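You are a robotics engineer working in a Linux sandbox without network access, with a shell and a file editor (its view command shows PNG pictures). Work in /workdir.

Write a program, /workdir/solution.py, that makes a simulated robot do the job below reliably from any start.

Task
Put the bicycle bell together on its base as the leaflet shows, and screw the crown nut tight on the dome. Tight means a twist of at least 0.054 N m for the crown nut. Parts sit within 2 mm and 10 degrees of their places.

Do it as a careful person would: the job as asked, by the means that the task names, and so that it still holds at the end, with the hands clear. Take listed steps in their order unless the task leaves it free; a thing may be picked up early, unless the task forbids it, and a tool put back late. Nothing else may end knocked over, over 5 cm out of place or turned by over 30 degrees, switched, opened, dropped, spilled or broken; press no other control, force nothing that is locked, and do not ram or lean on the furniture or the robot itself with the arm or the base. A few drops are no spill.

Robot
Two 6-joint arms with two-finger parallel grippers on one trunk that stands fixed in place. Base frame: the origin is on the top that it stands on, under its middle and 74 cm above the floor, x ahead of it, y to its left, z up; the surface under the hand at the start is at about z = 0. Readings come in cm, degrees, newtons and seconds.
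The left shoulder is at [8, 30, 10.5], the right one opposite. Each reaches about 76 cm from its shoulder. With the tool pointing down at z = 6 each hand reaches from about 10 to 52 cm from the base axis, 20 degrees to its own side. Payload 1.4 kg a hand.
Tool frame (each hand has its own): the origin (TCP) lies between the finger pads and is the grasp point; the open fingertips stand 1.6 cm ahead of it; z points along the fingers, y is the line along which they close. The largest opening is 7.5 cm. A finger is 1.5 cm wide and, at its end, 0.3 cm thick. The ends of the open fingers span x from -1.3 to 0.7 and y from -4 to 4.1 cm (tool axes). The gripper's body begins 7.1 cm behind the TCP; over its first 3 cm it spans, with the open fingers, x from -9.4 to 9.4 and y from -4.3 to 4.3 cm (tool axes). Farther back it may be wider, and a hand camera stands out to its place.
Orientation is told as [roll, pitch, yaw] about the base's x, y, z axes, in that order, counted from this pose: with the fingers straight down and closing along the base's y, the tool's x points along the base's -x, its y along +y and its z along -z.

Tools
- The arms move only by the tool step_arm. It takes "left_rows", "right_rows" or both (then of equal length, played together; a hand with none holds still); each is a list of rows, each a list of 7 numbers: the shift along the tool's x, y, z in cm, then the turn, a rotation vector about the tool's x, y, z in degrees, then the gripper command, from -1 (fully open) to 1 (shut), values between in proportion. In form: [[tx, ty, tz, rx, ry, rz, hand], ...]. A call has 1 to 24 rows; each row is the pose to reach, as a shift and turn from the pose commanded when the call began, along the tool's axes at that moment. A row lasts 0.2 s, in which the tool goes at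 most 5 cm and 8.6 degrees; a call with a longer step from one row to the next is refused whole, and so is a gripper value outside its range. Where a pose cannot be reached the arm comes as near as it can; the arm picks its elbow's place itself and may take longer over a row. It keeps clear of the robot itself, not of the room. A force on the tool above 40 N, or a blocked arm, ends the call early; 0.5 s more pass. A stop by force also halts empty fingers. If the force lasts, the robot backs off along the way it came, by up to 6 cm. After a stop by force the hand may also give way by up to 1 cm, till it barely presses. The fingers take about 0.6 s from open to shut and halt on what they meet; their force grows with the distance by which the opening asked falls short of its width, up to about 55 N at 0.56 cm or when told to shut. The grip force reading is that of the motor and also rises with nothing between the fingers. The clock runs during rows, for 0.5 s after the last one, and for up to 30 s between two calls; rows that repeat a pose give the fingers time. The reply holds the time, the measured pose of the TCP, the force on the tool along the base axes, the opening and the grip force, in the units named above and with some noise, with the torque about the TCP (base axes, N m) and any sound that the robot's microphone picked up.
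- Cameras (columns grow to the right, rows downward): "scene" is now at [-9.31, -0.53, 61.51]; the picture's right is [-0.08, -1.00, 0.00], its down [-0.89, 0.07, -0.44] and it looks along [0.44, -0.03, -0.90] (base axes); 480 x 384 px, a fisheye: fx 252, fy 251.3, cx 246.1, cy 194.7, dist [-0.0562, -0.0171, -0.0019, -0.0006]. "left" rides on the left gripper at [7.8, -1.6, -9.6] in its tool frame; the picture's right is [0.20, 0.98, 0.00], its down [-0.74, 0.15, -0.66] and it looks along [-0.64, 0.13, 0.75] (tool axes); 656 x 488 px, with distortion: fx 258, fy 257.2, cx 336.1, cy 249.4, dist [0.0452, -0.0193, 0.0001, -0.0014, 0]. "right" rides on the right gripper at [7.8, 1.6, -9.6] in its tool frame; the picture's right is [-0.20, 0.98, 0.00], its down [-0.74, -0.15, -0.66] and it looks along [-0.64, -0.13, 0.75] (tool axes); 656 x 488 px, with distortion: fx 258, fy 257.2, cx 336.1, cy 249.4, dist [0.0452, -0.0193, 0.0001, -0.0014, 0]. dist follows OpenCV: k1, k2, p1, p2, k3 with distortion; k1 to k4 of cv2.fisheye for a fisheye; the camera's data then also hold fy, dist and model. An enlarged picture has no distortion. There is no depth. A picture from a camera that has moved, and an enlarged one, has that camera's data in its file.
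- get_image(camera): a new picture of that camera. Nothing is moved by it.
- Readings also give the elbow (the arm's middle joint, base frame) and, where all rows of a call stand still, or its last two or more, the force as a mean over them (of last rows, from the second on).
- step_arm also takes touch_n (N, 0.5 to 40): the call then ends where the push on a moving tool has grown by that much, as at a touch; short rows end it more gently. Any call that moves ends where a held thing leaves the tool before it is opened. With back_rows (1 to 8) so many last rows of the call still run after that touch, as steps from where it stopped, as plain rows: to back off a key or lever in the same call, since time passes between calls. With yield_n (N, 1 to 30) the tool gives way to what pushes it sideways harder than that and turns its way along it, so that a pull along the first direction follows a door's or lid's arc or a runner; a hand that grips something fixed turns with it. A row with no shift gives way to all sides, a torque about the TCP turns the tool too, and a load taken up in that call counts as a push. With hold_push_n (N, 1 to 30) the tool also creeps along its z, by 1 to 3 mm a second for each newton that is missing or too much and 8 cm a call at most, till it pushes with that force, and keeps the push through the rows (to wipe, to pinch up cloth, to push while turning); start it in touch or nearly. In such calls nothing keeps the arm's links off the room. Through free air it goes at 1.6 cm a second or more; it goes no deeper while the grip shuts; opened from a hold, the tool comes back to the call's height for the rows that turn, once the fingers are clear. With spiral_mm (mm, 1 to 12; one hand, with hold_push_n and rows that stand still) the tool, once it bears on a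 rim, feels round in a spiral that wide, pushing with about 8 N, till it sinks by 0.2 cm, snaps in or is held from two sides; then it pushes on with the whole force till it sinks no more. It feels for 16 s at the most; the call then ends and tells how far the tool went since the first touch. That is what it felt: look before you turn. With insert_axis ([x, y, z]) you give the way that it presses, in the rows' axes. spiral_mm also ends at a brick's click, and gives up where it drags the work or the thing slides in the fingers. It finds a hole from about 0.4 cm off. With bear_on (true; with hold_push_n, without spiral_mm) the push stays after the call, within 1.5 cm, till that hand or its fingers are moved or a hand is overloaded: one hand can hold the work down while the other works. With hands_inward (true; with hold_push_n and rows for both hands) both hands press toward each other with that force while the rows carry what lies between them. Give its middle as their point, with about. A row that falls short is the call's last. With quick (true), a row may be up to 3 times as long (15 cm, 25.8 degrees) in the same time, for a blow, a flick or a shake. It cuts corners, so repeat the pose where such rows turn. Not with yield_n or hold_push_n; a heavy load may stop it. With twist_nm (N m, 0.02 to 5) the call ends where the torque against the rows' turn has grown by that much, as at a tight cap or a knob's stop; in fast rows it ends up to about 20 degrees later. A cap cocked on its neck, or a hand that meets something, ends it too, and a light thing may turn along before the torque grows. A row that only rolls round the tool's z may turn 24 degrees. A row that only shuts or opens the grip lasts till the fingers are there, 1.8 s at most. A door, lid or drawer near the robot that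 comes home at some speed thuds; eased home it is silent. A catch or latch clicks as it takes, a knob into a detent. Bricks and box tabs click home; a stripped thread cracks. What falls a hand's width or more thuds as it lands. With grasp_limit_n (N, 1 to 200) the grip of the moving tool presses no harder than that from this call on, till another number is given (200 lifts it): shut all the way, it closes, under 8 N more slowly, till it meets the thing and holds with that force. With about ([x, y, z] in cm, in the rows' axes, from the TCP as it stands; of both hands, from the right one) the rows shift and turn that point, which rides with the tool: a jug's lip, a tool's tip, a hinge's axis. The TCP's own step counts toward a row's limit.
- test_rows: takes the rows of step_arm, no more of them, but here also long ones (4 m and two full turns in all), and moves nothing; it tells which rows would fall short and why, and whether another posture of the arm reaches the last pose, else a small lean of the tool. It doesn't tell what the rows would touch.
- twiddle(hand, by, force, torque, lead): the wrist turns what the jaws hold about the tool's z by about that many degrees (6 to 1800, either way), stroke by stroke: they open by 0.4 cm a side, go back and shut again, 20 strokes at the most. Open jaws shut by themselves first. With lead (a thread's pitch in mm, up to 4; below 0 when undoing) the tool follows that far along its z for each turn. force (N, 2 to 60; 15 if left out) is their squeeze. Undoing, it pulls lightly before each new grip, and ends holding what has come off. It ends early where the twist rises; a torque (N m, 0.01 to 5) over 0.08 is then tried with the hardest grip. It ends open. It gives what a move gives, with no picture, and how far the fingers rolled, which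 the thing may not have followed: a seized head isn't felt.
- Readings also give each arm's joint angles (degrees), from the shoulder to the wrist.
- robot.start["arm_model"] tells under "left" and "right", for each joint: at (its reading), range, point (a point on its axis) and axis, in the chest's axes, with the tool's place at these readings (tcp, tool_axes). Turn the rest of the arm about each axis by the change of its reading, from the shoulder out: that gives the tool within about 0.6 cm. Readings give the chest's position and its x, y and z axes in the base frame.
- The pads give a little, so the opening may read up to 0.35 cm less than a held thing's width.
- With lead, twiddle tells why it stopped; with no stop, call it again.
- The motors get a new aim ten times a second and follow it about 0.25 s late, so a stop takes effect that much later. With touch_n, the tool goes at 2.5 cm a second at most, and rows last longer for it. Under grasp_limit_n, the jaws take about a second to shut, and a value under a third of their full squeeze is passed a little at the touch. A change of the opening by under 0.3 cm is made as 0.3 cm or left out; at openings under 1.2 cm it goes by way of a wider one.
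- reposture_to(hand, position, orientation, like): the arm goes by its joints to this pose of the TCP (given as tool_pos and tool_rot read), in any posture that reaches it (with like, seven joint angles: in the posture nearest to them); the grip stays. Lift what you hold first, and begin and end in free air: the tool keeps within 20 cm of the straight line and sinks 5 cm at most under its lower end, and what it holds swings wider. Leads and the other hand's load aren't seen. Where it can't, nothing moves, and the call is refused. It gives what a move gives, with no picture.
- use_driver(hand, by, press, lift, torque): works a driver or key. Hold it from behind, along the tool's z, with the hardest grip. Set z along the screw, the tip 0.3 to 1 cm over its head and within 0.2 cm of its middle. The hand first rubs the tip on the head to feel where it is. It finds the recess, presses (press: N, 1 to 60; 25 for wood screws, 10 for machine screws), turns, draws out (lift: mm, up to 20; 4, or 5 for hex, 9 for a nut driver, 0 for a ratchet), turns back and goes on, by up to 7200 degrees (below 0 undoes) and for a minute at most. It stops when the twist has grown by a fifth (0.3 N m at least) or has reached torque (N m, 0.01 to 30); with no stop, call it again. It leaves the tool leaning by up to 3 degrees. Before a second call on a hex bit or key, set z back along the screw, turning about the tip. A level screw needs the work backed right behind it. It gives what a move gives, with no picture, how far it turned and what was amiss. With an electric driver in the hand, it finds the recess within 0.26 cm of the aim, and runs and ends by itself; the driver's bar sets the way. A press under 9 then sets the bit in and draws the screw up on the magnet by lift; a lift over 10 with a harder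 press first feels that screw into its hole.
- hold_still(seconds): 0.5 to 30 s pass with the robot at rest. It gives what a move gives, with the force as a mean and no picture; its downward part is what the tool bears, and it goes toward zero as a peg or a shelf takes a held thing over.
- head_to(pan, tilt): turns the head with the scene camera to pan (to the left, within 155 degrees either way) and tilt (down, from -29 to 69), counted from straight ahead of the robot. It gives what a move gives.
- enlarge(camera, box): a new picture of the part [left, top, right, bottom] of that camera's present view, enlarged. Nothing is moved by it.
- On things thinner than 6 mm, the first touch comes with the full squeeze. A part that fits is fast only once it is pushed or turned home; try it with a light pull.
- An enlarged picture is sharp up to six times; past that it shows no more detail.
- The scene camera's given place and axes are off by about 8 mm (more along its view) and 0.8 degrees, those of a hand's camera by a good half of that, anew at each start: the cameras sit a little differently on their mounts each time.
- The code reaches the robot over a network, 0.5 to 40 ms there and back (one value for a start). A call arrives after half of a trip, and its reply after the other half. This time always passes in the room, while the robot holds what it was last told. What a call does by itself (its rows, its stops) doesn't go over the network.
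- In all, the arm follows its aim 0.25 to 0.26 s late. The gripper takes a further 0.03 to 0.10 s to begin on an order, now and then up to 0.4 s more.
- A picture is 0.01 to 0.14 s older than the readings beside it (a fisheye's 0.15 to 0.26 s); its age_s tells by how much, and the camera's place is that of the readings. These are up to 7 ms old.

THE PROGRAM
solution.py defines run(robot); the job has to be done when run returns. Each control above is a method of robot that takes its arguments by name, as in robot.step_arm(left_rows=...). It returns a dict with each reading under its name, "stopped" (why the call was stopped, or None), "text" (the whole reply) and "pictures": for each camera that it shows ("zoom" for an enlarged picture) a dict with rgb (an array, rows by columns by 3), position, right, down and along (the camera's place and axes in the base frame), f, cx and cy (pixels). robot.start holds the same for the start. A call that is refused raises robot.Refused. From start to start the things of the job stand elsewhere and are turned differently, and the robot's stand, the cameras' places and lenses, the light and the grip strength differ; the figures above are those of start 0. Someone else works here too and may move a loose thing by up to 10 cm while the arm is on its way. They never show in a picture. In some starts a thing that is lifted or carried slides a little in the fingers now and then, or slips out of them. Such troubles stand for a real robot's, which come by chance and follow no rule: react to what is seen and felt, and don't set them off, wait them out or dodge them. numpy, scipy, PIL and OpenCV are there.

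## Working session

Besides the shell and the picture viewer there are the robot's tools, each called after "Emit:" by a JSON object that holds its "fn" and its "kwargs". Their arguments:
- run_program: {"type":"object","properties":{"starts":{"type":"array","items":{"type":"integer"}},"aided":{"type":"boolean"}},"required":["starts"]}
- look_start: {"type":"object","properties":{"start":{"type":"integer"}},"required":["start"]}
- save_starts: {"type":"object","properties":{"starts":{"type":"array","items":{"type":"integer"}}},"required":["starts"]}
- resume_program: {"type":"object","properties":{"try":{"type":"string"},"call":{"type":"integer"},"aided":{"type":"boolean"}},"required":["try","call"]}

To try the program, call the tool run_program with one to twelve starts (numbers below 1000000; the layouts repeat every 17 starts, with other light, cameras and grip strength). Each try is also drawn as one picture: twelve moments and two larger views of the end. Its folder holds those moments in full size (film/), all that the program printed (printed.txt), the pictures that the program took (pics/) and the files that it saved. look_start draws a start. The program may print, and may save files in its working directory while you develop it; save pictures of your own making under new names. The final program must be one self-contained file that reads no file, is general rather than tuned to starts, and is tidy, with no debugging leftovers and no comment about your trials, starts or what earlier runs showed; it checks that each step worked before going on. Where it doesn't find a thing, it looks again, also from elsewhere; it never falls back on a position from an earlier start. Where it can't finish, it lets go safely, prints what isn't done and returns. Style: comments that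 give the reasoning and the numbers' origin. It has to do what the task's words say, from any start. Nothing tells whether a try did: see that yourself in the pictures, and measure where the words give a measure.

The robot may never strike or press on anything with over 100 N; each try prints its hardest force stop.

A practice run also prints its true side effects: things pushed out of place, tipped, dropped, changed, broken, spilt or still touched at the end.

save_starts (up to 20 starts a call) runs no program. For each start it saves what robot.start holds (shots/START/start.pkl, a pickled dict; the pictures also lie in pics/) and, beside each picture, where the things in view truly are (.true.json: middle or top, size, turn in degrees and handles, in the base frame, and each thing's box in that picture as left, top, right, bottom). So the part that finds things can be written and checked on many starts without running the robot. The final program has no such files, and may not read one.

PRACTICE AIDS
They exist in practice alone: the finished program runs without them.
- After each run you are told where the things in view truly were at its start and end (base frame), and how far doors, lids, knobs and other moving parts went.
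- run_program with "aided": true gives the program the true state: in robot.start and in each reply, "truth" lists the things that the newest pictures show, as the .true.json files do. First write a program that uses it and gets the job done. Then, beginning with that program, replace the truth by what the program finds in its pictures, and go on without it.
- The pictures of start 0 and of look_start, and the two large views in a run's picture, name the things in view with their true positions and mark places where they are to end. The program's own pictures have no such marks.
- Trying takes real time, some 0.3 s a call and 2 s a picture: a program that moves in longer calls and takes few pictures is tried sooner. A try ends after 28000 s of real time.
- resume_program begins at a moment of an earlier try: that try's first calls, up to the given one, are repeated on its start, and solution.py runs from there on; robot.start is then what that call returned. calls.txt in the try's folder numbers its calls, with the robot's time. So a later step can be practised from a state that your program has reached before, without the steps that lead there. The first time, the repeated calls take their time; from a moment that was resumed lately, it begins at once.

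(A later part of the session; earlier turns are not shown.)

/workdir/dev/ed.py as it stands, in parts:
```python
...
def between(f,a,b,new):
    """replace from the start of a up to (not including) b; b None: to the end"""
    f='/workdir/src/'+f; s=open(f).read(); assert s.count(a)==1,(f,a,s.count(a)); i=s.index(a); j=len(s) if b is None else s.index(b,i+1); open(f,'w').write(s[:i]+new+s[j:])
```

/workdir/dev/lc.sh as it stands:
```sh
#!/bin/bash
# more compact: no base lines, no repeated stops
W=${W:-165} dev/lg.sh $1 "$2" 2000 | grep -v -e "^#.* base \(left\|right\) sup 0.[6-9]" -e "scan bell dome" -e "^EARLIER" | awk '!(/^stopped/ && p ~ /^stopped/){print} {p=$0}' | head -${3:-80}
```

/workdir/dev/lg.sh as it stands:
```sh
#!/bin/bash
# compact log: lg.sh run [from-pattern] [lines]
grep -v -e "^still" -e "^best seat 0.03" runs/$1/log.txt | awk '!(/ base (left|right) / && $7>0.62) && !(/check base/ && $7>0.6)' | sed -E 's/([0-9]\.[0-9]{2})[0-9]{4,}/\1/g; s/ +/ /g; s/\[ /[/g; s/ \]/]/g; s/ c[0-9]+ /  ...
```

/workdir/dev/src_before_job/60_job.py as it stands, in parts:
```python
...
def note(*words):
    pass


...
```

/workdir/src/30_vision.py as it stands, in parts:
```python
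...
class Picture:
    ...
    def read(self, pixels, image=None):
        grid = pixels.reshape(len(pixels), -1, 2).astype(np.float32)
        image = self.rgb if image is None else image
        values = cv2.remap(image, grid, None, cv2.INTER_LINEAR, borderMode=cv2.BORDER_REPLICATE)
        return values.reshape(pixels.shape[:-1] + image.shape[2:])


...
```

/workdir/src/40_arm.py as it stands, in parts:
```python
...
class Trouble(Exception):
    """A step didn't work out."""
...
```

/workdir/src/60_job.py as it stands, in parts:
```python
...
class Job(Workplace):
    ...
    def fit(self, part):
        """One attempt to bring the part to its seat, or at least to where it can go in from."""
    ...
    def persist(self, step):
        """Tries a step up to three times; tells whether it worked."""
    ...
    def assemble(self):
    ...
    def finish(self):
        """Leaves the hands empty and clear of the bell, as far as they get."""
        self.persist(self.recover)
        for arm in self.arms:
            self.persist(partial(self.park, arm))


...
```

```bash
cd /workdir; cat > /tmp/e.py <<'EOF'
exec(open('/workdir/dev/ed.py').read())
between('60_job.py','    def assemble(self):','    def finish(self):','''    def assemble(self):
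        patience = dict.fromkeys(self.parts, 10.0)
        while len(self.fitted) < len(self.parts):
            part = next(part for part in self.parts if part not in self.fitted)
            if patience[part] <= 0:
                raise Trouble(f"the {part.name} can't be put in")
            try:
                patience[part] -= 0.5
                self.fit(part)
            except self.mishaps as trouble:
                print(f"At the {part.name}: {trouble}.")
                note("TROUBLE", part.name, trouble)
                # A search of the whole table is made twice at the most.
                patience[part] -= 4.5 if isinstance(trouble, Lost) else 0.5
                if not self.persist(self.recover) and self.hold:
                    raise Trouble(f"the {part.name} can't be laid down") from None

''')
EOF
cat dev/ed.py; python3 /tmp/e.py; sed -n '/def assemble/,/def run/p' src/60_job.py; dev/build.sh x3
```

```text
def sub(f,a,b,n=1):
    f='/workdir/src/'+f; s=open(f).read(); assert s.count(a)>=1,(f,a); assert n==0 or s.count(a)==n,(f,a,s.count(a)); open(f,'w').write(s.replace(a,b))
def between(f,a,b,new):
    """replace from the start of a up to (not including) b; b None: to the end"""
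    f='/workdir/src/'+f; s=open(f).read(); assert s.count(a)==1,(f,a,s.count(a)); i=s.index(a); j=len(s) if b is None else s.index(b,i+1); open(f,'w').write(s[:i]+new+s[j:])
    def assemble(self):
        patience = dict.fromkeys(self.parts, 10.0)
        while len(self.fitted) < len(self.parts):
            part = next(part for part in self.parts if part not in self.fitted)
            if patience[part] <= 0:
                raise Trouble(f"the {part.name} can't be put in")
            try:
                patience[part] -= 0.5
                self.fit(part)
            except self.mishaps as trouble:
                print(f"At the {part.name}: {trouble}.")
                note("TROUBLE", part.name, trouble)
                # A search of the whole table is made twice at the most.
                patience[part] -= 4.5 if isinstance(trouble, Lost) else 0.5
                if not self.persist(self.recover) and self.hold:
                    raise Trouble(f"the {part.name} can't be laid down") from None

    def finish(self):
        """Leaves the hands empty and clear of the bell, as far as they get."""
        self.persist(self.recover)
        for arm in self.arms:
            self.persist(partial(self.park, arm))


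def run(robot):
2483 solution.py
```

Emit:
{"fn": "run_program", "kwargs": {"starts": [179,180,183,190]}}

```text
start 179: the program ran to its end; ended at 760 s after 550 calls; force stops 0; side effects: none; picture: runs/028_start179/film.png
truly, at the start (base frame, cm): thumb lever middle [33.7, 6.5, 2.2], turned -90.0 degrees; lever spring middle [38.8, 7.7, 0.3], turned 74.0 degrees; rotor arm middle [20.7, -10.2, 1.9], turned -64.0 degrees; bell dome middle [29.2, -17.8, 2.0], turned 12.0 degrees; crown nut middle [36.3, -29.8, 0.5], turned -20.0 degrees; bell leaflet middle [52.8, -11.4, 13.3], turned -87.0 degrees; bell base middle [28.0, -7.0, 5.7], turned -90.0 degrees; bell board middle [28.0, -7.0, 1.0], turned -90.0 degrees; inner tube box middle [39.0, 70.0, -4.8], turned -97.0 degrees
truly, at the end (base frame, cm): thumb lever middle [25.9, -7.1, 7.6], turned -90.0 degrees; lever spring middle [38.8, 7.7, 0.3], turned 74.0 degrees; rotor arm middle [20.7, -10.2, 1.9], turned -64.0 degrees; striker ring middle [21.8, -15.5, 1.9], turned -90.0 degrees; striker ring middle [21.8, -20.5, 1.9], turned -90.0 degrees; bell dome middle [29.2, -17.8, 2.0], turned 12.0 degrees; bell base middle [28.0, -7.0, 5.7], turned -90.0 degrees; bell board middle [28.0, -7.0, 1.0], turned -90.0 degrees; inner tube box middle [39.0, 70.0, -4.8], turned -97.0 degrees; bell leaflet middle [52.8, -11.4, 13.3], turned -87.0 degrees
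At the lever spring: the fingers don't get around the lever spring.
At the lever spring: the fingers don't get around the lever spring.
At the lever spring: the lever spring isn't where it was seen.
At the lever spring: the lever spring isn't where it was seen.
At the lever spring: the fingers don't get around the lever spring.
At the lever spring: the fingers don't get around the lever spring.
At the lever spring: the fingers don't get around the lever spring.
At the lever spring: the fingers don't get around the lever spring.
At the lever spring: the fingers don't get around the lever spring.
At the lever spring: no hand can take the lever spring as it lies.
Not done, as the lever spring can't be put in. Not in place: lever spring, double gear, keeper link, rotor arm, first striker ring, second striker ring, bell dome, crown nut.

start 180: the program ran to its end; ended at 2225 s after 1519 calls; force stops 0; side effects: none; picture: runs/028_start180/film.png
truly, at the start (base frame, cm): lever spring middle [38.8, -17.6, 0.9], turned 148.0 degrees; rotor arm middle [14.6, 4.5, 1.0], turned 157.0 degrees; bell dome middle [31.8, -29.8, 1.1], turned -12.0 degrees; bell leaflet middle [51.8, -12.6, 13.3], turned -93.0 degrees; bell base middle [28.0, -7.0, 5.7], turned -90.0 degrees; bell board middle [28.0, -7.0, 1.0], turned -90.0 degrees; inner tube box middle [39.0, 70.0, -4.8], turned -97.0 degrees
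truly, at the end (base frame, cm): thumb lever middle [25.9, -6.9, 7.6], turned -90.0 degrees; bell dome middle [28.0, -6.8, 8.6], turned 16.0 degrees; crown nut middle [28.0, -6.8, 10.2], turned 35.0 degrees; bell base middle [28.0, -6.8, 5.6], turned -91.0 degrees; bell board middle [28.0, -6.9, 1.0], turned -90.0 degrees; bell leaflet middle [51.8, -12.6, 13.3], turned -93.0 degrees; inner tube box middle [39.0, 70.0, -4.8], turned -97.0 degrees
At the thumb lever: the fingers don't get around the thumb lever.
At the lever spring: the right hand stopped short (out of reach).
At the lever spring: no hand can take the lever spring as it lies.
At the lever spring: the lever spring isn't where it was seen.
At the lever spring: the left hand stopped short (stopped in row 2 (left hand): the held thing left the tool; the commanded pose is now the measured one).
The crown nut is tight: the wrist felt 0.08 N m.
The bell is put together.

start 183: the program ran to its end; ended at 1972 s after 2208 calls; force stops 0; side effects: none; picture: runs/028_start183/film.png
truly, at the start (base frame, cm): thumb lever middle [38.7, 11.5, 2.2], turned -90.0 degrees; lever spring middle [31.8, 17.2, 0.3], turned 1.0 degrees; rotor arm middle [20.2, -1.7, 1.0], turned 3.0 degrees; bell dome middle [32.9, -13.0, 2.0], turned 65.0 degrees; crown nut middle [44.0, 8.2, 0.7], turned 91.0 degrees; bell leaflet middle [58.1, -8.0, 13.3], turned -88.0 degrees; bell base middle [33.0, -2.0, 5.7], turned -90.0 degrees; bell board middle [33.0, -2.0, 1.0], turned -90.0 degrees
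truly, at the end (base frame, cm): thumb lever middle [31.0, -2.1, 7.6], turned -91.0 degrees; lever spring middle [33.1, -0.9, 7.7], turned 9.0 degrees; bell dome middle [33.1, -2.1, 8.6], turned 174.0 degrees; crown nut middle [19.9, 0.1, 0.5], turned 60.0 degrees; bell base middle [33.1, -2.1, 5.6], turned -90.0 degrees; bell board middle [33.0, -2.0, 1.0], turned -90.0 degrees; inner tube box middle [44.0, 75.0, -4.8], turned -97.0 degrees
At the keeper link: the keeper link can't go in as it is held.
At the crown nut: the crown nut doesn't go on.
At the crown nut: the crown nut doesn't go on.
At the crown nut: the crown nut doesn't go on.
At the crown nut: the crown nut isn't where it was seen.
At the crown nut: the right hand stopped short (stopped in row 9 (right hand): the held thing left the tool; the commanded pose is now the measured one).
At the crown nut: the fingers don't get around the crown nut.
At the crown nut: the crown nut doesn't go on.
At the crown nut: the crown nut doesn't go on.
At the crown nut: the crown nut doesn't go on.
Not done, as the crown nut can't be put in. Not in place: crown nut.

start 190: the program ran to its end; ended at 1460 s after 1306 calls; force stops 1, the hardest at 40 N; side effects: none; picture: runs/028_start190/film.png
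truly, at the start (base frame, cm): thumb lever middle [33.7, 11.5, 2.2], turned -90.0 degrees; rotor arm middle [15.6, -2.8, 1.0], turned 74.0 degrees; bell dome middle [28.8, -22.9, 1.1], turned -7.0 degrees; crown nut middle [35.3, 19.1, 0.5], turned -52.0 degrees; bell leaflet middle [52.4, 10.3, 13.3], turned -93.0 degrees; bell base middle [28.0, -2.0, 5.7], turned -90.0 degrees; bell board middle [28.0, -2.0, 1.0], turned -90.0 degrees
truly, at the end (base frame, cm): thumb lever middle [25.9, -1.9, 7.6], turned -92.0 degrees; bell dome middle [28.1, -1.9, 8.6], turned 38.0 degrees; crown nut middle [28.1, -1.9, 10.2], turned -10.0 degrees; bell base middle [28.1, -1.9, 5.6], turned -91.0 degrees; bell board middle [28.0, -2.0, 1.0], turned -90.0 degrees; bell leaflet middle [52.4, 10.3, 13.3], turned -93.0 degrees; inner tube box middle [39.0, 75.0, -4.8], turned -97.0 degrees
At the lever spring: the right hand stopped short (stopped in row 1 (right hand): the force on the tool passed its limit at 40 N (the readings are from after the stop); the commanded pose is now the measured one).
At the keeper link: the keeper link doesn't go on.
The crown nut is tight: the wrist felt 0.12 N m.
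The bell is put together.
```

```bash
cd /workdir; dev/lc.sh 028_start179 "PLAN lever spring" 110
```

```text
PLAN lever spring left m1.81 sl0.0 pl0.7 [39.15 8.4 0.04] t4 [-7. -5. -106.] [-11. -5. 10.] [0.01 -0.02 0.18]
#63 t197 orient left sup 0.89 n 143 [-0.13 -0.02 0.01 0.16 0.31 -0.06]
#64 t197 part lever spring sup 0.66 n 332 [0.17 -0.3 0. -2.17 0.78 -1.02]
 slide [0. -0. -0.]
#65 t199 orient left sup 0.89 n 119 [-0.16 -0.17 -0.01 0.08 0.2 -0.35]
#66 t199 part lever spring sup 0.62 n 329 [-0.16 0.03 0.26 3.89 -0.69 0.45]
 slide [-0.04 -0.19 -0.25]
 miss [-0.12 -0.13 -0.78] False 0.15
#67 t206 orient left sup 0.90 n 119 [-0.11 -0.06 -0.05 0.1 0.17 -0.13]
#68 t206 part lever spring sup 0.65 n 326 [-0.12 -0.08 0. -5.05 3.67 -0.03]
 slide [-0.02 -0.07 -0.1]
 miss [-0.12 0.02 -0.59] True 0.15
TROUBLE lever spring the fingers don't get around the lever spring
#71 t219 orient left sup 0.93 n 227 [0.09 -0.11 0.02 -0.14 0.06 0.01]
#72 t219 inspect lever spring 0.49 t0 sup 0.61 n 305 [0.04 -0.05 0. 0. -0. 74.68]
#73 t238 orient right sup 0.99 n 145 [-0. 0.06 0.12 0.06 -0.44 0.24]
#74 t238 inspect lever spring 0.62 t2 sup 0.72 n 276 [0.13 -0.08 0.09 -0.75 -1.48 75.11]
PLAN lever spring left m1.43 sl0.0 pl0.9 [39.03 8.4 0.04] t2 [-7. 4. 75.] [-6. 5. 10.] [0.59 -0.01 0.18]
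#75 t259 orient left sup 1.00 n 149 [-0. 0.05 0.03 0.01 0.02 -0.03]
#76 t259 part lever spring sup 0.77 n 348 [-0.21 0.16 0.23 -0. 0.01 -0.04]
 slide [0.01 0.09 -0.22]
#77 t261 orient left sup 1.00 n 146 [-0. 0.03 0.02 0. 0.1 -0.15]
#78 t261 part lever spring sup 0.74 n 334 [-0.16 0.04 0.29 0.58 3.08 -0.14]
 slide [0.03 0.19 -0.39]
 miss [0.02 0.05 -0.89] False 0.15
#79 t268 orient left sup 1.00 n 146 [0. -0.07 -0.04 -0.01 0.12 -0.19]
#80 t268 part lever spring sup 0.68 n 345 [0.02 0.03 -0.06 1.59 -2.3 -0.1]
 slide [0.02 0.09 -0.18]
 miss [-0.04 0.16 -0.85] True 0.15
TROUBLE lever spring the fingers don't get around the lever spring
#82 t280 orient right sup 1.00 n 177 [0. -0.09 -0.07 -0.07 0.06 -0.07]
#83 t280 inspect lever spring 0.60 t63 sup 0.73 n 332 [0.07 0.35 -0.15 47.16 50.61 77.85]
PLAN lever spring left m-3.90 sl0.08 pl1.1 [38.62 8.39 0.34] t63 [-3. -17. 0.] TURN [0. 0.12 0.08]
#84 t303 orient left sup 0.99 n 119 [-0.04 0.26 0.21 0. 0.61 0.17]
#85 t303 part lever spring sup 0.72 n 339 [0.13 0.27 0.03 16.81 0.28 4.61]
 slide [-0.08 -0.01 0.09]
#86 t305 orient left sup 1.00 n 242 [0.02 -0.01 0.04 -0.07 0.11 0.01]
#87 t305 part lever spring sup 0.47 n 304 [0.23 0.41 0.08 3.49 -0.04 -0.94]
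 slide [-0.3 -0.05 0.27]
TROUBLE lever spring the lever spring isn't where it was seen
#89 t318 orient left sup 0.85 n 186 [0.02 -0.01 -0.11 -0.18 0.1 -0.14]
#90 t318 inspect lever spring 0.50 t175 sup 0.63 n 355 [-0.08 -0.26 -0.22 139.27 105.68 0.93]
#91 t338 orient right sup 0.99 n 140 [0. -0.04 -0.04 -0.04 -0.06 0.07]
#92 t338 inspect lever spring 0.55 t176 sup 0.66 n 357 [0.19 -0.03 -0.09 108.08 -142.71 -6.28]
PLAN lever spring right m-12.94 sl0.0 pl0.7 [39.05 7.99 0.62] t176 [-2. -17. 73.] TURN [-0.33 -0.01 0.42]
#93 t355 orient right sup 1.00 n 206 [0. -0.06 -0.07 -0.02 -0.02 0.02]
#94 t355 part lever spring sup 0.58 n 357 [-0.28 0.12 0.55 16.65 1.03 -1.04]
 slide [-0.22 -0.41 0.5]
#95 t358 orient right sup 1.00 n 223 [-0. 0.02 0.03 0. -0.11 0.08]
#96 t358 part lever spring sup 0.53 n 285 [-0.09 -0. -0.49 -9.64 9.41 -1.49]
 slide [-0.07 -0.14 0.13]
 miss [-0.22 0.01 -0.53] False 0.15
#97 t362 orient right sup 1.00 n 220 [-0. 0.05 0.06 0.01 -0.03 0.03]
#98 t362 part lever spring sup 0.47 n 319 [-0.2 0.01 0.23 0.33 0.24 0.17]
 slide [-0.17 -0.32 0.32]
TROUBLE lever spring the lever spring isn't where it was seen
#100 t370 scan lever spring 0.52 sup 0.68 n 100 [11. 14.65 -6.67 75.22 -110.88 -55.42]
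lag [-0.34 -0.22 -0.06 0.1 -0.45 -0.33]
#101 t385 orient right sup 1.00 n 158 [0. -0.01 -0.01 -0. -0.11 0.1]
#102 t385 inspect lever spring 0.71 t0 sup 0.72 n 322 [0.29 -0.19 0.24 -0.02 0.02 74.47]
PLAN lever spring left m0.53 sl0.0 pl0.7 [39.08 8.37 0.04] t0 [-11. 0. 74.] [-11. 0. 10.] [0. -0.02 0.18]
#103 t406 orient left sup 1.00 n 153 [-0. 0.05 0.03 0.01 -0.02 0.03]
#104 t406 part lever spring sup 0.73 n 339 [-0.14 0.27 0.18 0. 0.03 0.41]
 slide [0.03 0.11 -0.21]
#105 t408 orient left sup 1.00 n 153 [0. -0.05 -0.04 -0.01 0.07 -0.09]
#106 t408 part lever spring sup 0.69 n 332 [-0.11 0.02 0.06 0.01 0.03 -0.05]
 slide [0.02 0.08 -0.14]
 miss [-0.12 -0.11 -0.95] False 0.15
#107 t415 orient left sup 1.00 n 153 [0. -0.08 -0.06 -0.01 0.16 -0.21]
#108 t415 part lever spring sup 0.70 n 332 [-0.05 0.04 0.1 0.01 0.02 -0.12]
 slide [0.03 0.1 -0.17]
 miss [-0.14 -0.06 -0.87] True 0.15
TROUBLE lever spring the fingers don't get around the lever spring
#110 t420 scan lever spring 0.49 sup 0.67 n 100 [11.02 14.64 -6.68 74.12 -110.53 -55.11]
#111 t434 orient right sup 1.00 n 130 [0.1 0.02 0. 0. -0.09 0.07]
#112 t434 inspect lever spring 0.77 t0 sup 0.75 n 324 [0.19 -0.13 0.15 -0.02 0. 74.78]
PLAN lever spring right m-0.19 sl0.0 pl0.7 [38.88 8.41 0.04] t0 [-0. -15. 75.] TURN [0.65 0. 0.13]
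#113 t450 orient right sup 1.00 n 201 [0. -0.04 -0.03 -0.01 -0.06 0.06]
#114 t450 part lever spring sup 0.65 n 326 [-0.09 -0.03 0.13 0. 0.01 -0.03]
 slide [0.06 0.12 -0.15]
#115 t453 orient right sup 1.00 n 208 [0. -0.06 -0.07 -0.01 0.07 -0.06]
#116 t453 part lever spring sup 0.63 n 320 [0.22 -0.16 -0.23 3.95 -2.01 0.29]
 slide [-0.08 -0.15 0.17]
 miss [0.18 0. -1.18] False 0.15
#117 t460 orient right sup 1.00 n 208 [0. -0.03 -0.03 -0. -0.03 0.03]
#118 t460 part lever spring sup 0.62 n 318 [-0.01 0.07 0.01 -1.35 0.74 -0.04]
 slide [-0.04 -0.08 0.08]
 miss [0.04 -0.19 -0.98] True 0.15
TROUBLE lever spring the fingers don't get around the lever spring
#120 t469 scan lever spring 0.46 sup 0.57 n 129 [10.92 14.71 -7.17 -6.23 -4.36 79.22]
#121 t480 orient left sup 0.94 n 220 [0.09 -0.08 -0. -0.05 -0.1 -0.07]
#122 t480 inspect lever spring 0.49 t1 sup 0.60 n 310 [-0.21 0. 0.1 0.71 -0.79 75.58]
#123 t501 orient right sup 0.99 n 145 [-0. 0.02 0.03 0.02 -0.24 0.13]
#124 t501 inspect lever spring 0.49 t0 sup 0.63 n 282 [0.2 -0.33 0.24 -0. -0.01 71.1]
PLAN lever spring left m0.25 sl0.0 pl0.7 [39.1 8.41 0.04] t0 [-11. 0. -109.] [-11. 0. 10.] [-0.3 -0.02 0.18]
#125 t523 orient left sup 0.90 n 111 [-0.05 0.03 0.02 0.28 0.24 -0.1]
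#126 t523 part lever spring sup 0.68 n 338 [0.08 -0.26 0.13 -0.01 0.03 4.26]
 slide [-0.03 -0.08 -0.14]
#127 t524 orient left sup 0.89 n 129 [0.01 0.03 0.06 0.16 0.11 0.08]
#128 t524 part lever spring sup 0.67 n 332 [-0.06 0. 0.1 -0. 0.03 -0.16]
 slide [-0.03 -0.1 -0.17]
 miss [0.1 -0.05 -1.] False 0.15
#129 t531 orient left sup 0.90 n 134 [-0.01 0.03 0.02 0.16 0.19 -0.07]
#130 t531 part lever spring sup 0.60 n 330 [-0.18 0. 0.24 0.97 -0.4 -0.64]
 slide [-0.06 -0.21 -0.33]
 miss [0.06 0.02 -0.53] True 0.15
TROUBLE lever spring the fingers don't get around the lever spring
#133 t537 scan lever spring 0.52 sup 0.77 n 47 [15.83 -13.06 -6.7 94.85 -91.95 -46.78]
#134 t554 orient left sup 1.00 n 148 [0. -0.17 0.24 -0.3 -0.18 -0.13]
#135 t554 inspect lever spring 0.02 t113 sup 0.70 n 327 [0.34 1.23 1.87 84.28 -85.32 -52.09]
```

```bash
cd /workdir; dev/lc.sh 028_start183 "inspect crown nut" 150
```

```text
#365 t820 inspect crown nut 0.87 t90 sup 0.73 n 375 [0.51 -0.02 0.72 124.3 -5.78 -124.2]
PLAN crown nut left m-1.54 sl0.0 pl1.4 [44.82 8. 0.65] t90 [-6. -30. 4.] TURN [-0.22 0. 0.42]
#366 t840 orient left sup 0.83 n 145 [-0.05 0.29 0.22 0.1 -0.22 0.22]
#367 t840 part crown nut sup 0.73 n 285 [0.16 -0.19 0.24 0.16 1.76 5.29]
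 slide [0.17 0.01 -0.11]
#368 t843 orient left sup 0.95 n 220 [0.13 -0.07 -0.03 0.07 -0.38 -0.07]
#369 t843 part crown nut sup 0.75 n 267 [0.08 0.06 0.24 0.32 -0.08 0.01]
 slide [0.28 0.02 -0.14]
 miss [0.01 -0.03 -1.07] False 0.0
#370 t848 orient left sup 0.97 n 214 [-0.23 0.1 0.12 -0.03 -0.33 -0.35]
#371 t848 part crown nut sup 0.77 n 260 [-0.01 -0.06 0.02 -0.3 -0.05 -0.01]
 slide [0.15 0.01 -0.06]
 miss [-0.1 -0.04 -0.05] False 0.0
#372 t855 orient left sup 0.93 n 220 [-0.08 0.07 0.12 -0.14 -0.24 -0.22]
#373 t855 part crown nut sup 0.76 n 263 [0.02 -0.03 0.01 -0.08 -0.07 -0.]
 slide [0.11 0.01 -0.05]
 miss [-0.02 -0.04 -0.17] True 0.0
grasped 1.33 1.42 [-0.25 -0.03 -0.09 -0.11 0.35 0.29]
lay down crown nut [19.03 -8.35 2.32] 21.02
#375 t892 orient left sup 0.91 n 155 [0.13 -0.1 -0.06 -0.12 -0.19 0.04]
#376 t892 inspect crown nut 1.24 t0 sup 0.78 n 375 [-0.18 -0.01 -0.26 -0.03 0.03 11.68]
PLAN crown nut right m2.88 sl0.0 pl1.4 [19.79 -8.22 0.01] t0 [-0. 0. 27.] [0. 0. 119.] [0. 0. 0.17]
#377 t909 orient right sup 0.76 n 116 [0.09 0.15 -0.06 -0.09 0.03 -0.]
#378 t909 part crown nut sup 0.69 n 375 [0.03 0.12 0.17 -0.04 -0.05 -0.71]
 slide [0.09 0.03 -0.17]
#379 t911 orient right sup 0.71 n 110 [-0.06 0.19 0. -0.19 0.06 0.17]
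#380 t911 part crown nut sup 0.71 n 375 [-0.09 0.02 0.12 -0.02 0.05 -0.52]
 slide [0.13 0.04 -0.2]
 miss [0.05 0.13 -1.07] False 0.0
#381 t917 orient right sup 0.73 n 108 [-0.03 0.17 0.05 -0.16 0.18 -0.13]
#382 t917 part crown nut sup 0.71 n 375 [-0.06 0. 0.1 -0.03 0.03 -1.6]
 slide [0.14 0.04 -0.19]
 miss [0.07 0.04 0.04] False 0.0
grasped 1.33 1.42 [0.02 0.02 0. 0.01 -0.17 0.31]
stand by left 4.25 44.18
oracle right hand would fall short: row 8, 9, 10, 11, 12 (row 8: joint 6 at its end (1 is at the shoulder); short by 8.6 cm and 131.0 degrees; another posture of the
#383 t929 orient right sup 0.87 n 172 [0.11 -0.12 -0.02 -0.19 -0.08 -0.13]
#385 t929 orient left sup 0.83 n 234 [-0.03 -0.13 -0.03 0.22 0.4 -0.06]
#387 t929 watch crown nut sup 0.80 n 400 [0.09 0.03 -0.04 0.3 -0.01 -0.]
#388 t929 watch crown nut sup 0.80 n 395 [-0.05 0.01 -0.07 0.26 0.19 -0.]
 at [0.15 -0.25 -1.25] 0.34 in hand [-0.05 0.01 -0.07 0.28 0.18 -0.14] lag [-0.09 0.09 0.14] [-0.2 -1.6 -0.9] 1.33
#389 t942 orient right sup 0.89 n 168 [-0.01 0.07 0.02 0.01 -0.05 0.17]
#391 t942 orient left sup 0.82 n 234 [0.06 -0.07 0.08 0.05 0.08 -0.01]
#393 t942 watch crown nut sup 0.81 n 386 [-0.09 0. -0.02 -0.08 0.15 0.]
 at [-0.06 0.07 -0.68] 0.58 in hand [-0.01 -0.01 0. -0.2 0.18 0.13] lag [0.03 0.09 0.13] [1.3 0.6 0.3] 1.33
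#394 t949 orient right sup 0.90 n 167 [0.11 -0.08 -0.04 -0.04 0.17 -0.15]
#396 t949 orient left sup 0.84 n 233 [0.04 -0.07 0.07 0.06 0.07 -0.02]
#398 t949 watch crown nut sup 0.79 n 385 [0.11 0.03 0.04 -0.11 -0.22 -0.]
 at [0.09 -0.03 -0.72] 0.30 in hand [0.01 -0. 0. -0.05 -0.25 -0.17] lag [-0.03 0.01 0.1] [-1.2 -0.1 -1.4] 1.33
#399 t957 orient right sup 0.88 n 172 [0.03 -0.01 -0.01 -0.03 0.04 0.]
#401 t957 orient left sup 0.84 n 234 [0.03 -0.05 0.11 0.09 0.1 -0.01]
#403 t957 watch crown nut sup 0.76 n 378 [0.04 -0.01 -0.04 -0.63 0.11 0.]
 at [-0.05 -0.06 -0.69] 0.54 in hand [0.03 -0.01 -0.05 -0.65 0.1 -0.01] lag [0.06 0.16 0.18] [0.8 2.4 0.3] 1.33
#404 t964 orient right sup 0.89 n 174 [0.01 -0.01 0. -0.08 0.01 0.01]
#406 t964 orient left sup 0.85 n 234 [0.04 -0.06 0.08 0.09 0.08 -0.02]
#408 t964 watch crown nut sup 0.82 n 383 [-0.03 -0. 0.03 0.57 -0.09 0.]
 at [-0.01 0.03 -0.72] 0.52 in hand [-0.03 0.01 0.04 0.57 -0.05 -0.02] lag [-0.08 0.1 0.1] [-1.3 -0.1 -1.2] 1.33
#409 t966 orient right sup 0.89 n 175 [0.02 0.01 -0.03 -0. 0.03 0.02]
#411 t966 orient left sup 0.85 n 235 [0.05 -0.06 0.08 0.1 0.09 -0.04]
#413 t966 watch crown nut sup 0.79 n 387 [-0.02 0.01 0.02 0.1 0.21 -0.]
 at [-0.01 0.04 -0.67] 0.67 in hand [-0.01 0.01 0.01 0.08 0.2 0.] lag [-0.06 0.08 0.26] [0.4 2.1 4.1] 1.33
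#414 t968 orient right sup 0.87 n 175 [0.08 -0.03 -0.06 -0.06 0.08 -0.06]
#416 t968 orient left sup 0.84 n 235 [0.05 -0.05 0.08 0.1 0.11 -0.04]
#418 t968 watch crown nut sup 0.79 n 390 [0.05 0.04 0.05 0.06 -0.08 0.]
 at [-0.03 0.06 -0.67] 0.32 in hand [-0. 0. 0.01 0.07 -0.06 -0.07] lag [0. -0.01 0.4] [-0.7 0.7 5.4] 1.33
#419 t974 orient right sup 0.90 n 169 [-0.01 0.02 -0.02 0.01 0.08 0.06]
#421 t974 orient left sup 0.85 n 235 [0.04 -0.05 0.09 0.1 0.11 -0.03]
#423 t974 watch crown nut sup 0.80 n 387 [-0.03 -0.01 0.02 0.08 -0.45 0.]
 at [-0.06 0.1 -0.66] 0.27 in hand [0.01 0. 0.01 0.11 -0.5 0.03] lag [0.03 -0.08 0.46] [0.1 2. 6.8] 1.33
#424 t978 orient right sup 0.89 n 169 [-0.07 0.09 -0.03 0.01 0.14 0.12]
#426 t978 orient left sup 0.85 n 235 [0.05 -0.06 0.08 0.1 0.1 -0.03]
#428 t978 watch crown nut sup 0.80 n 389 [-0.11 -0.04 0.07 -0.16 -2.36 0.]
 at [-0.08 0.12 -0.66] 1.75 in hand [0.02 -0. 0.05 -0.12 -2.43 0.06] lag [0.02 -0.1 0.4] [0.8 1.1 6.5] 1.33
#429 t985 orient right sup 0.88 n 167 [-0.02 0.02 0. -0.02 -0.02 0.12]
#431 t985 orient left sup 0.85 n 234 [0.03 -0.05 0.09 0.11 0.1 -0.01]
#433 t985 watch crown nut sup 0.80 n 388 [-0.04 -0.02 -0.01 0.04 -0.01 0.]
 at [-0.02 0.01 -0.67] 0.27 in hand [0. -0. -0.01 0. -0.01 0.1] lag [0.06 -0.22 0.26] [1. 0.6 3.6] 1.33
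#434 t987 orient right sup 0.88 n 167 [0.02 0. -0.01 -0.03 0.08 0.01]
#436 t987 orient left sup 0.85 n 233 [0.03 -0.05 0.09 0.11 0.1 -0.01]
#438 t987 watch crown nut sup 0.81 n 392 [-0.01 0.01 0.01 0.02 -0. -0.]
 at [-0.01 0.02 -0.67] 0.29 in hand [-0. 0.01 0.01 0.06 -0.01 -0.] lag [0.08 -0.23 0.42] [0.6 0.7 5.3] 1.33
#439 t989 orient right sup 0.90 n 166 [0.02 0. -0.06 -0.07 0.08 0.03]
#441 t989 orient left sup 0.85 n 230 [0.04 -0.07 0.06 0.06 0.11 0.03]
#443 t989 watch crown nut sup 0.81 n 387 [-0. 0. 0.04 0.1 0.06 -0.]
 at [-0.02 0.02 -0.66] 0.13 in hand [-0. -0. -0. 0.16 0.08 0.02] lag [0.1 -0.26 0.45] [0. 0.2 5.7] 1.33
#444 t993 orient right sup 0.89 n 159 [0.04 -0.02 -0. 0.1 0.06 -0.12]
#446 t993 orient left sup 0.85 n 231 [0.05 -0.08 0.03 0.05 0.1 0.03]
#448 t993 watch crown nut sup 0.80 n 389 [0.03 0.01 -0.01 -0.16 0.04 -0.]
 at [-0.02 0.02 -0.66] 0.55 in hand [0. -0. -0. -0.18 -0.04 -0.07] lag [0.14 -0.3 0.48] [1.3 0.2 7.] 1.33
#449 t998 orient right sup 0.87 n 160 [0.05 -0.02 -0.02 -0.02 0.05 -0.06]
#451 t998 orient left sup 0.84 n 230 [0.02 -0.06 0.05 0.07 0.09 0.02]
#453 t998 watch crown nut sup 0.80 n 388 [0.03 0.03 0.02 -0.1 -0.01 0.]
 at [-0.01 0.02 -0.67] 0.53 in hand [-0. 0. 0. -0.09 -0.01 -0.05] lag [0.2 -0.34 0.46] [-0.7 -0.1 5.6] 1.33
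#454 t1000 orient right sup 0.88 n 159 [-0.06 0.06 -0. -0.06 0.07 0.04]
#456 t1000 orient left sup 0.84 n 229 [0.03 -0.08 0.02 0.07 0.07 0.01]
#458 t1000 watch crown nut sup 0.80 n 391 [-0.09 -0.03 -0.01 0.22 -0.05 0.]
 at [-0.01 0.03 -0.66] 0.35 in hand [-0.01 0. -0. 0.27 -0.07 0.03] lag [0.14 -0.3 0.49] [0.5 0.5 6.4] 1.33
#459 t1001 orient right sup 0.89 n 159 [0.02 0. -0.01 -0.04 0.02 0.02]
#461 t1001 orient left sup 0.85 n 230 [0.02 -0.07 0.04 0.06 0.09 0.01]
#463 t1001 watch crown nut sup 0.80 n 392 [-0. 0. 0. -0.12 0.01 -0.]
 at [-0.01 0.03 -0.66] 0.43 in hand [0. 0. 0. -0.13 0.02 0.] lag [0.15 -0.32 0.47] [0.7 0.8 6.9] 1.33
#464 t1006 orient right sup 0.89 n 162 [-0. 0.03 -0.02 -0.08 0.05 0.1]
#466 t1006 orient left sup 0.85 n 230 [0.02 -0.08 0.05 0.08 0.11 0.03]
#468 t1006 watch crown nut sup 0.80 n 389 [-0.03 -0.01 0.01 0.03 -0.05 0.]
 at [0.01 0.01 -0.66] 0.54 in hand [0. -0. 0. 0.05 -0.02 0.05] lag [0.12 -0.31 0.46] [0.2 0.3 6.5] 1.33
#469 t1010 orient right sup 0.87 n 163 [0.06 -0.04 -0. -0.05 0.02 -0.05]
#471 t1010 orient left sup 0.84 n 231 [0.03 -0.08 0.03 0.05 0.11 0.03]
#473 t1010 watch crown nut sup 0.80 n 388 [0.06 0.01 0. -0.21 -0.02 0.]
 at [0.01 0. -0.67] 0.66 in hand [0.01 -0. -0. -0.22 0.01 -0.03] lag [0.16 -0.37 0.47] [0.2 2.1 7.] 1.33
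#474 t1012 orient right sup 0.87 n 163 [-0. 0.01 0. 0.1 0.01 0.06]
#476 t1012 orient left sup 0.84 n 229 [0.04 -0.09 0.02 0.06 0.09 0.04]
#478 t1012 watch crown nut sup 0.79 n 388 [-0.03 -0. -0.01 0.21 0.05 -0.]
 at [0.01 0.01 -0.66] 0.53 in hand [-0.01 0. 0. 0.16 -0.02 0.05] lag [0.13 -0.36 0.49] [-1. 0.5 6.8] 1.33
#479 t1014 orient right sup 0.88 n 163 [0.02 0.01 -0.02 -0.09 0.11 0.01]
#481 t1014 orient left sup 0.84 n 230 [0.02 -0.08 0.04 0.07 0.1 0.05]
#483 t1014 watch crown nut sup 0.82 n 391 [-0.01 0.01 0.01 -0.15 0.04 -0.]
 at [0.01 0. -0.67] 0.62 in hand [-0. 0. 0. -0.08 0.07 0.01] lag [0.13 -0.35 0.46] [-0.2 -1.9 3.8] 1.33
#484 t1018 orient right sup 0.89 n 162 [0.03 -0.02 -0.01 -0.07 0.03 -0.1]
#486 t1018 orient left sup 0.84 n 229 [0.01 -0.09 0.02 0.06 0.09 0.06]
#488 t1018 watch crown nut sup 0.80 n 389 [0.03 0.01 -0. -0.08 -0.06 0.]
 at [0.01 -0.01 -0.67] 0.67 in hand [0.01 -0. -0. -0.06 -0.04 -0.06] lag [0.15 -0.38 0.49] [-1.3 -0.7 4.2] 1.33
#489 t1023 orient right sup 0.88 n 163 [0.01 0.01 -0.01 0.03 0.11 0.04]
#491 t1023 orient left sup 0.84 n 230 [0.02 -0.08 0.02 0.06 0.1 0.05]
#493 t1023 watch crown nut sup 0.80 n 383 [-0.02 -0.01 0.01 -0.07 0.16 0.]
 at [0.01 -0.02 -0.66] 0.72 in hand [-0.01 -0. 0.01 -0.06 0.1 0.04] lag [0.13 -0.35 0.47] [1.2 1.5 7.6] 1.33
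TROUBLE crown nut the crown nut doesn't go on
lay down crown nut [20.07 0.05 1.86] 0.0
#495 t1056 orient right sup 1.00 n 157 [0.08 0.32 -0.15 0.18 -0.11 -0.2]
#496 t1056 inspect crown nut 1.19 t0 sup 0.77 n 375 [-0.04 -0.08 0.06 0.01 0.09 4.32]
PLAN crown nut right m2.88 sl0.0 pl1.4 [19.92 -0.05 0.01] t0 [0. 0. 34.] [0. 0. 119.] [0. 0. 0.17]
#497 t1068 orient right sup 0.79 n 137 [0.22 -0.01 -0.17 -0.3 0.05 -0.25]
#498 t1068 part crown nut sup 0.69 n 375 [-0.02 -0.01 0.17 -0.02 -0.05 -4.62]
 slide [0.07 0.03 -0.14]
#499 t1070 orient right sup 0.76 n 110 [0.11 0.08 -0.1 -0.16 -0.07 -0.08]
#500 t1070 part crown nut sup 0.71 n 375 [-0.1 -0. 0.09 -0. 0.03 -0.57]
 slide [0.1 0.05 -0.17]
 miss [0.08 -0.04 -1.01] False 0.0
#501 t1075 orient right sup 0.80 n 107 [0.01 0.08 -0.03 -0.16 -0.1 0.11]
#502 t1075 part crown nut sup 0.73 n 375 [-0.11 0.03 0.13 0.02 0.06 -1.57]
 slide [0.15 0.07 -0.23]
 miss [-0.04 0.04 -0.] False 0.0
grasped 1.33 1.42 [-0.02 0.08 -0.08 0.1 -0.1 -0.39]
stand by left 4.15 44.17
oracle right hand would fall short: row 8, 9, 10, 11, 12 (row 8: joint 6 at its end (1 is at the shoulder); short by 8.6 cm and 131.0 degrees; another posture of the
#503 t1087 orient right sup 0.88 n 169 [0.08 -0.05 0.01 -0.08 -0.12 -0.06]
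#505 t1087 orient left sup 0.84 n 231 [-0.06 -0.12 0.03 -0.05 0.31 -0.11]
#507 t1087 watch crown nut sup 0.78 n 397 [0.1 0.03 -0.06 0.07 -0.16 0.]
#508 t1087 watch crown nut sup 0.78 n 397 [0.03 0.01 -0.05 0.01 -0.04 -0.]
 at [0.22 -0.23 -1.13] 0.12 in hand [0.03 0.01 -0.05 -0.06 -0.02 -0.07] lag [-0.18 0.11 0.04] [0.3 0.1 -0.7] 1.33
#509 t1098 orient right sup 0.90 n 173 [0.07 -0.07 -0.02 -0.02 0.09 -0.04]
```

```bash
cd /workdir/runs/028_start183; python3 ../../mont.py /workdir/v.png 3 0.8 n365_0.jpg n371_0.jpg n376_0.jpg n378_0.jpg n388_0.jpg n388_1.jpg; ls | head -3; cat ../../mont.py
```

```text
calls.txt
film
film.png
import sys, cv2, numpy as np
def mont(files, out, cols=3, scale=1.0, label=True):
    ims=[cv2.imread(f) if isinstance(f,str) else f for f in files]
    if scale!=1: ims=[cv2.resize(i,None,fx=scale,fy=scale,interpolation=cv2.INTER_AREA if scale<1 else cv2.INTER_CUBIC) for i in ims]
    h=max(i.shape[0] for i in ims); w=max(i.shape[1] for i in ims)
    rows=(len(ims)+cols-1)//cols
    M=np.zeros((rows*h,cols*w,3),np.uint8)
    for k,i in enumerate(ims):
        r,c=divmod(k,cols); M[r*h:r*h+i.shape[0],c*w:c*w+i.shape[1]]=i
        if label and isinstance(files[k],str): cv2.putText(M,'/'.join(files[k].split('/')[-2:])[-40:],(c*w+3,r*h+12),0,0.4,(0,255,255),1)
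    cv2.imwrite(out,M)
if __name__=='__main__':
    mont(sys.argv[4:],sys.argv[1],int(sys.argv[2]),float(sys.argv[3]))
```

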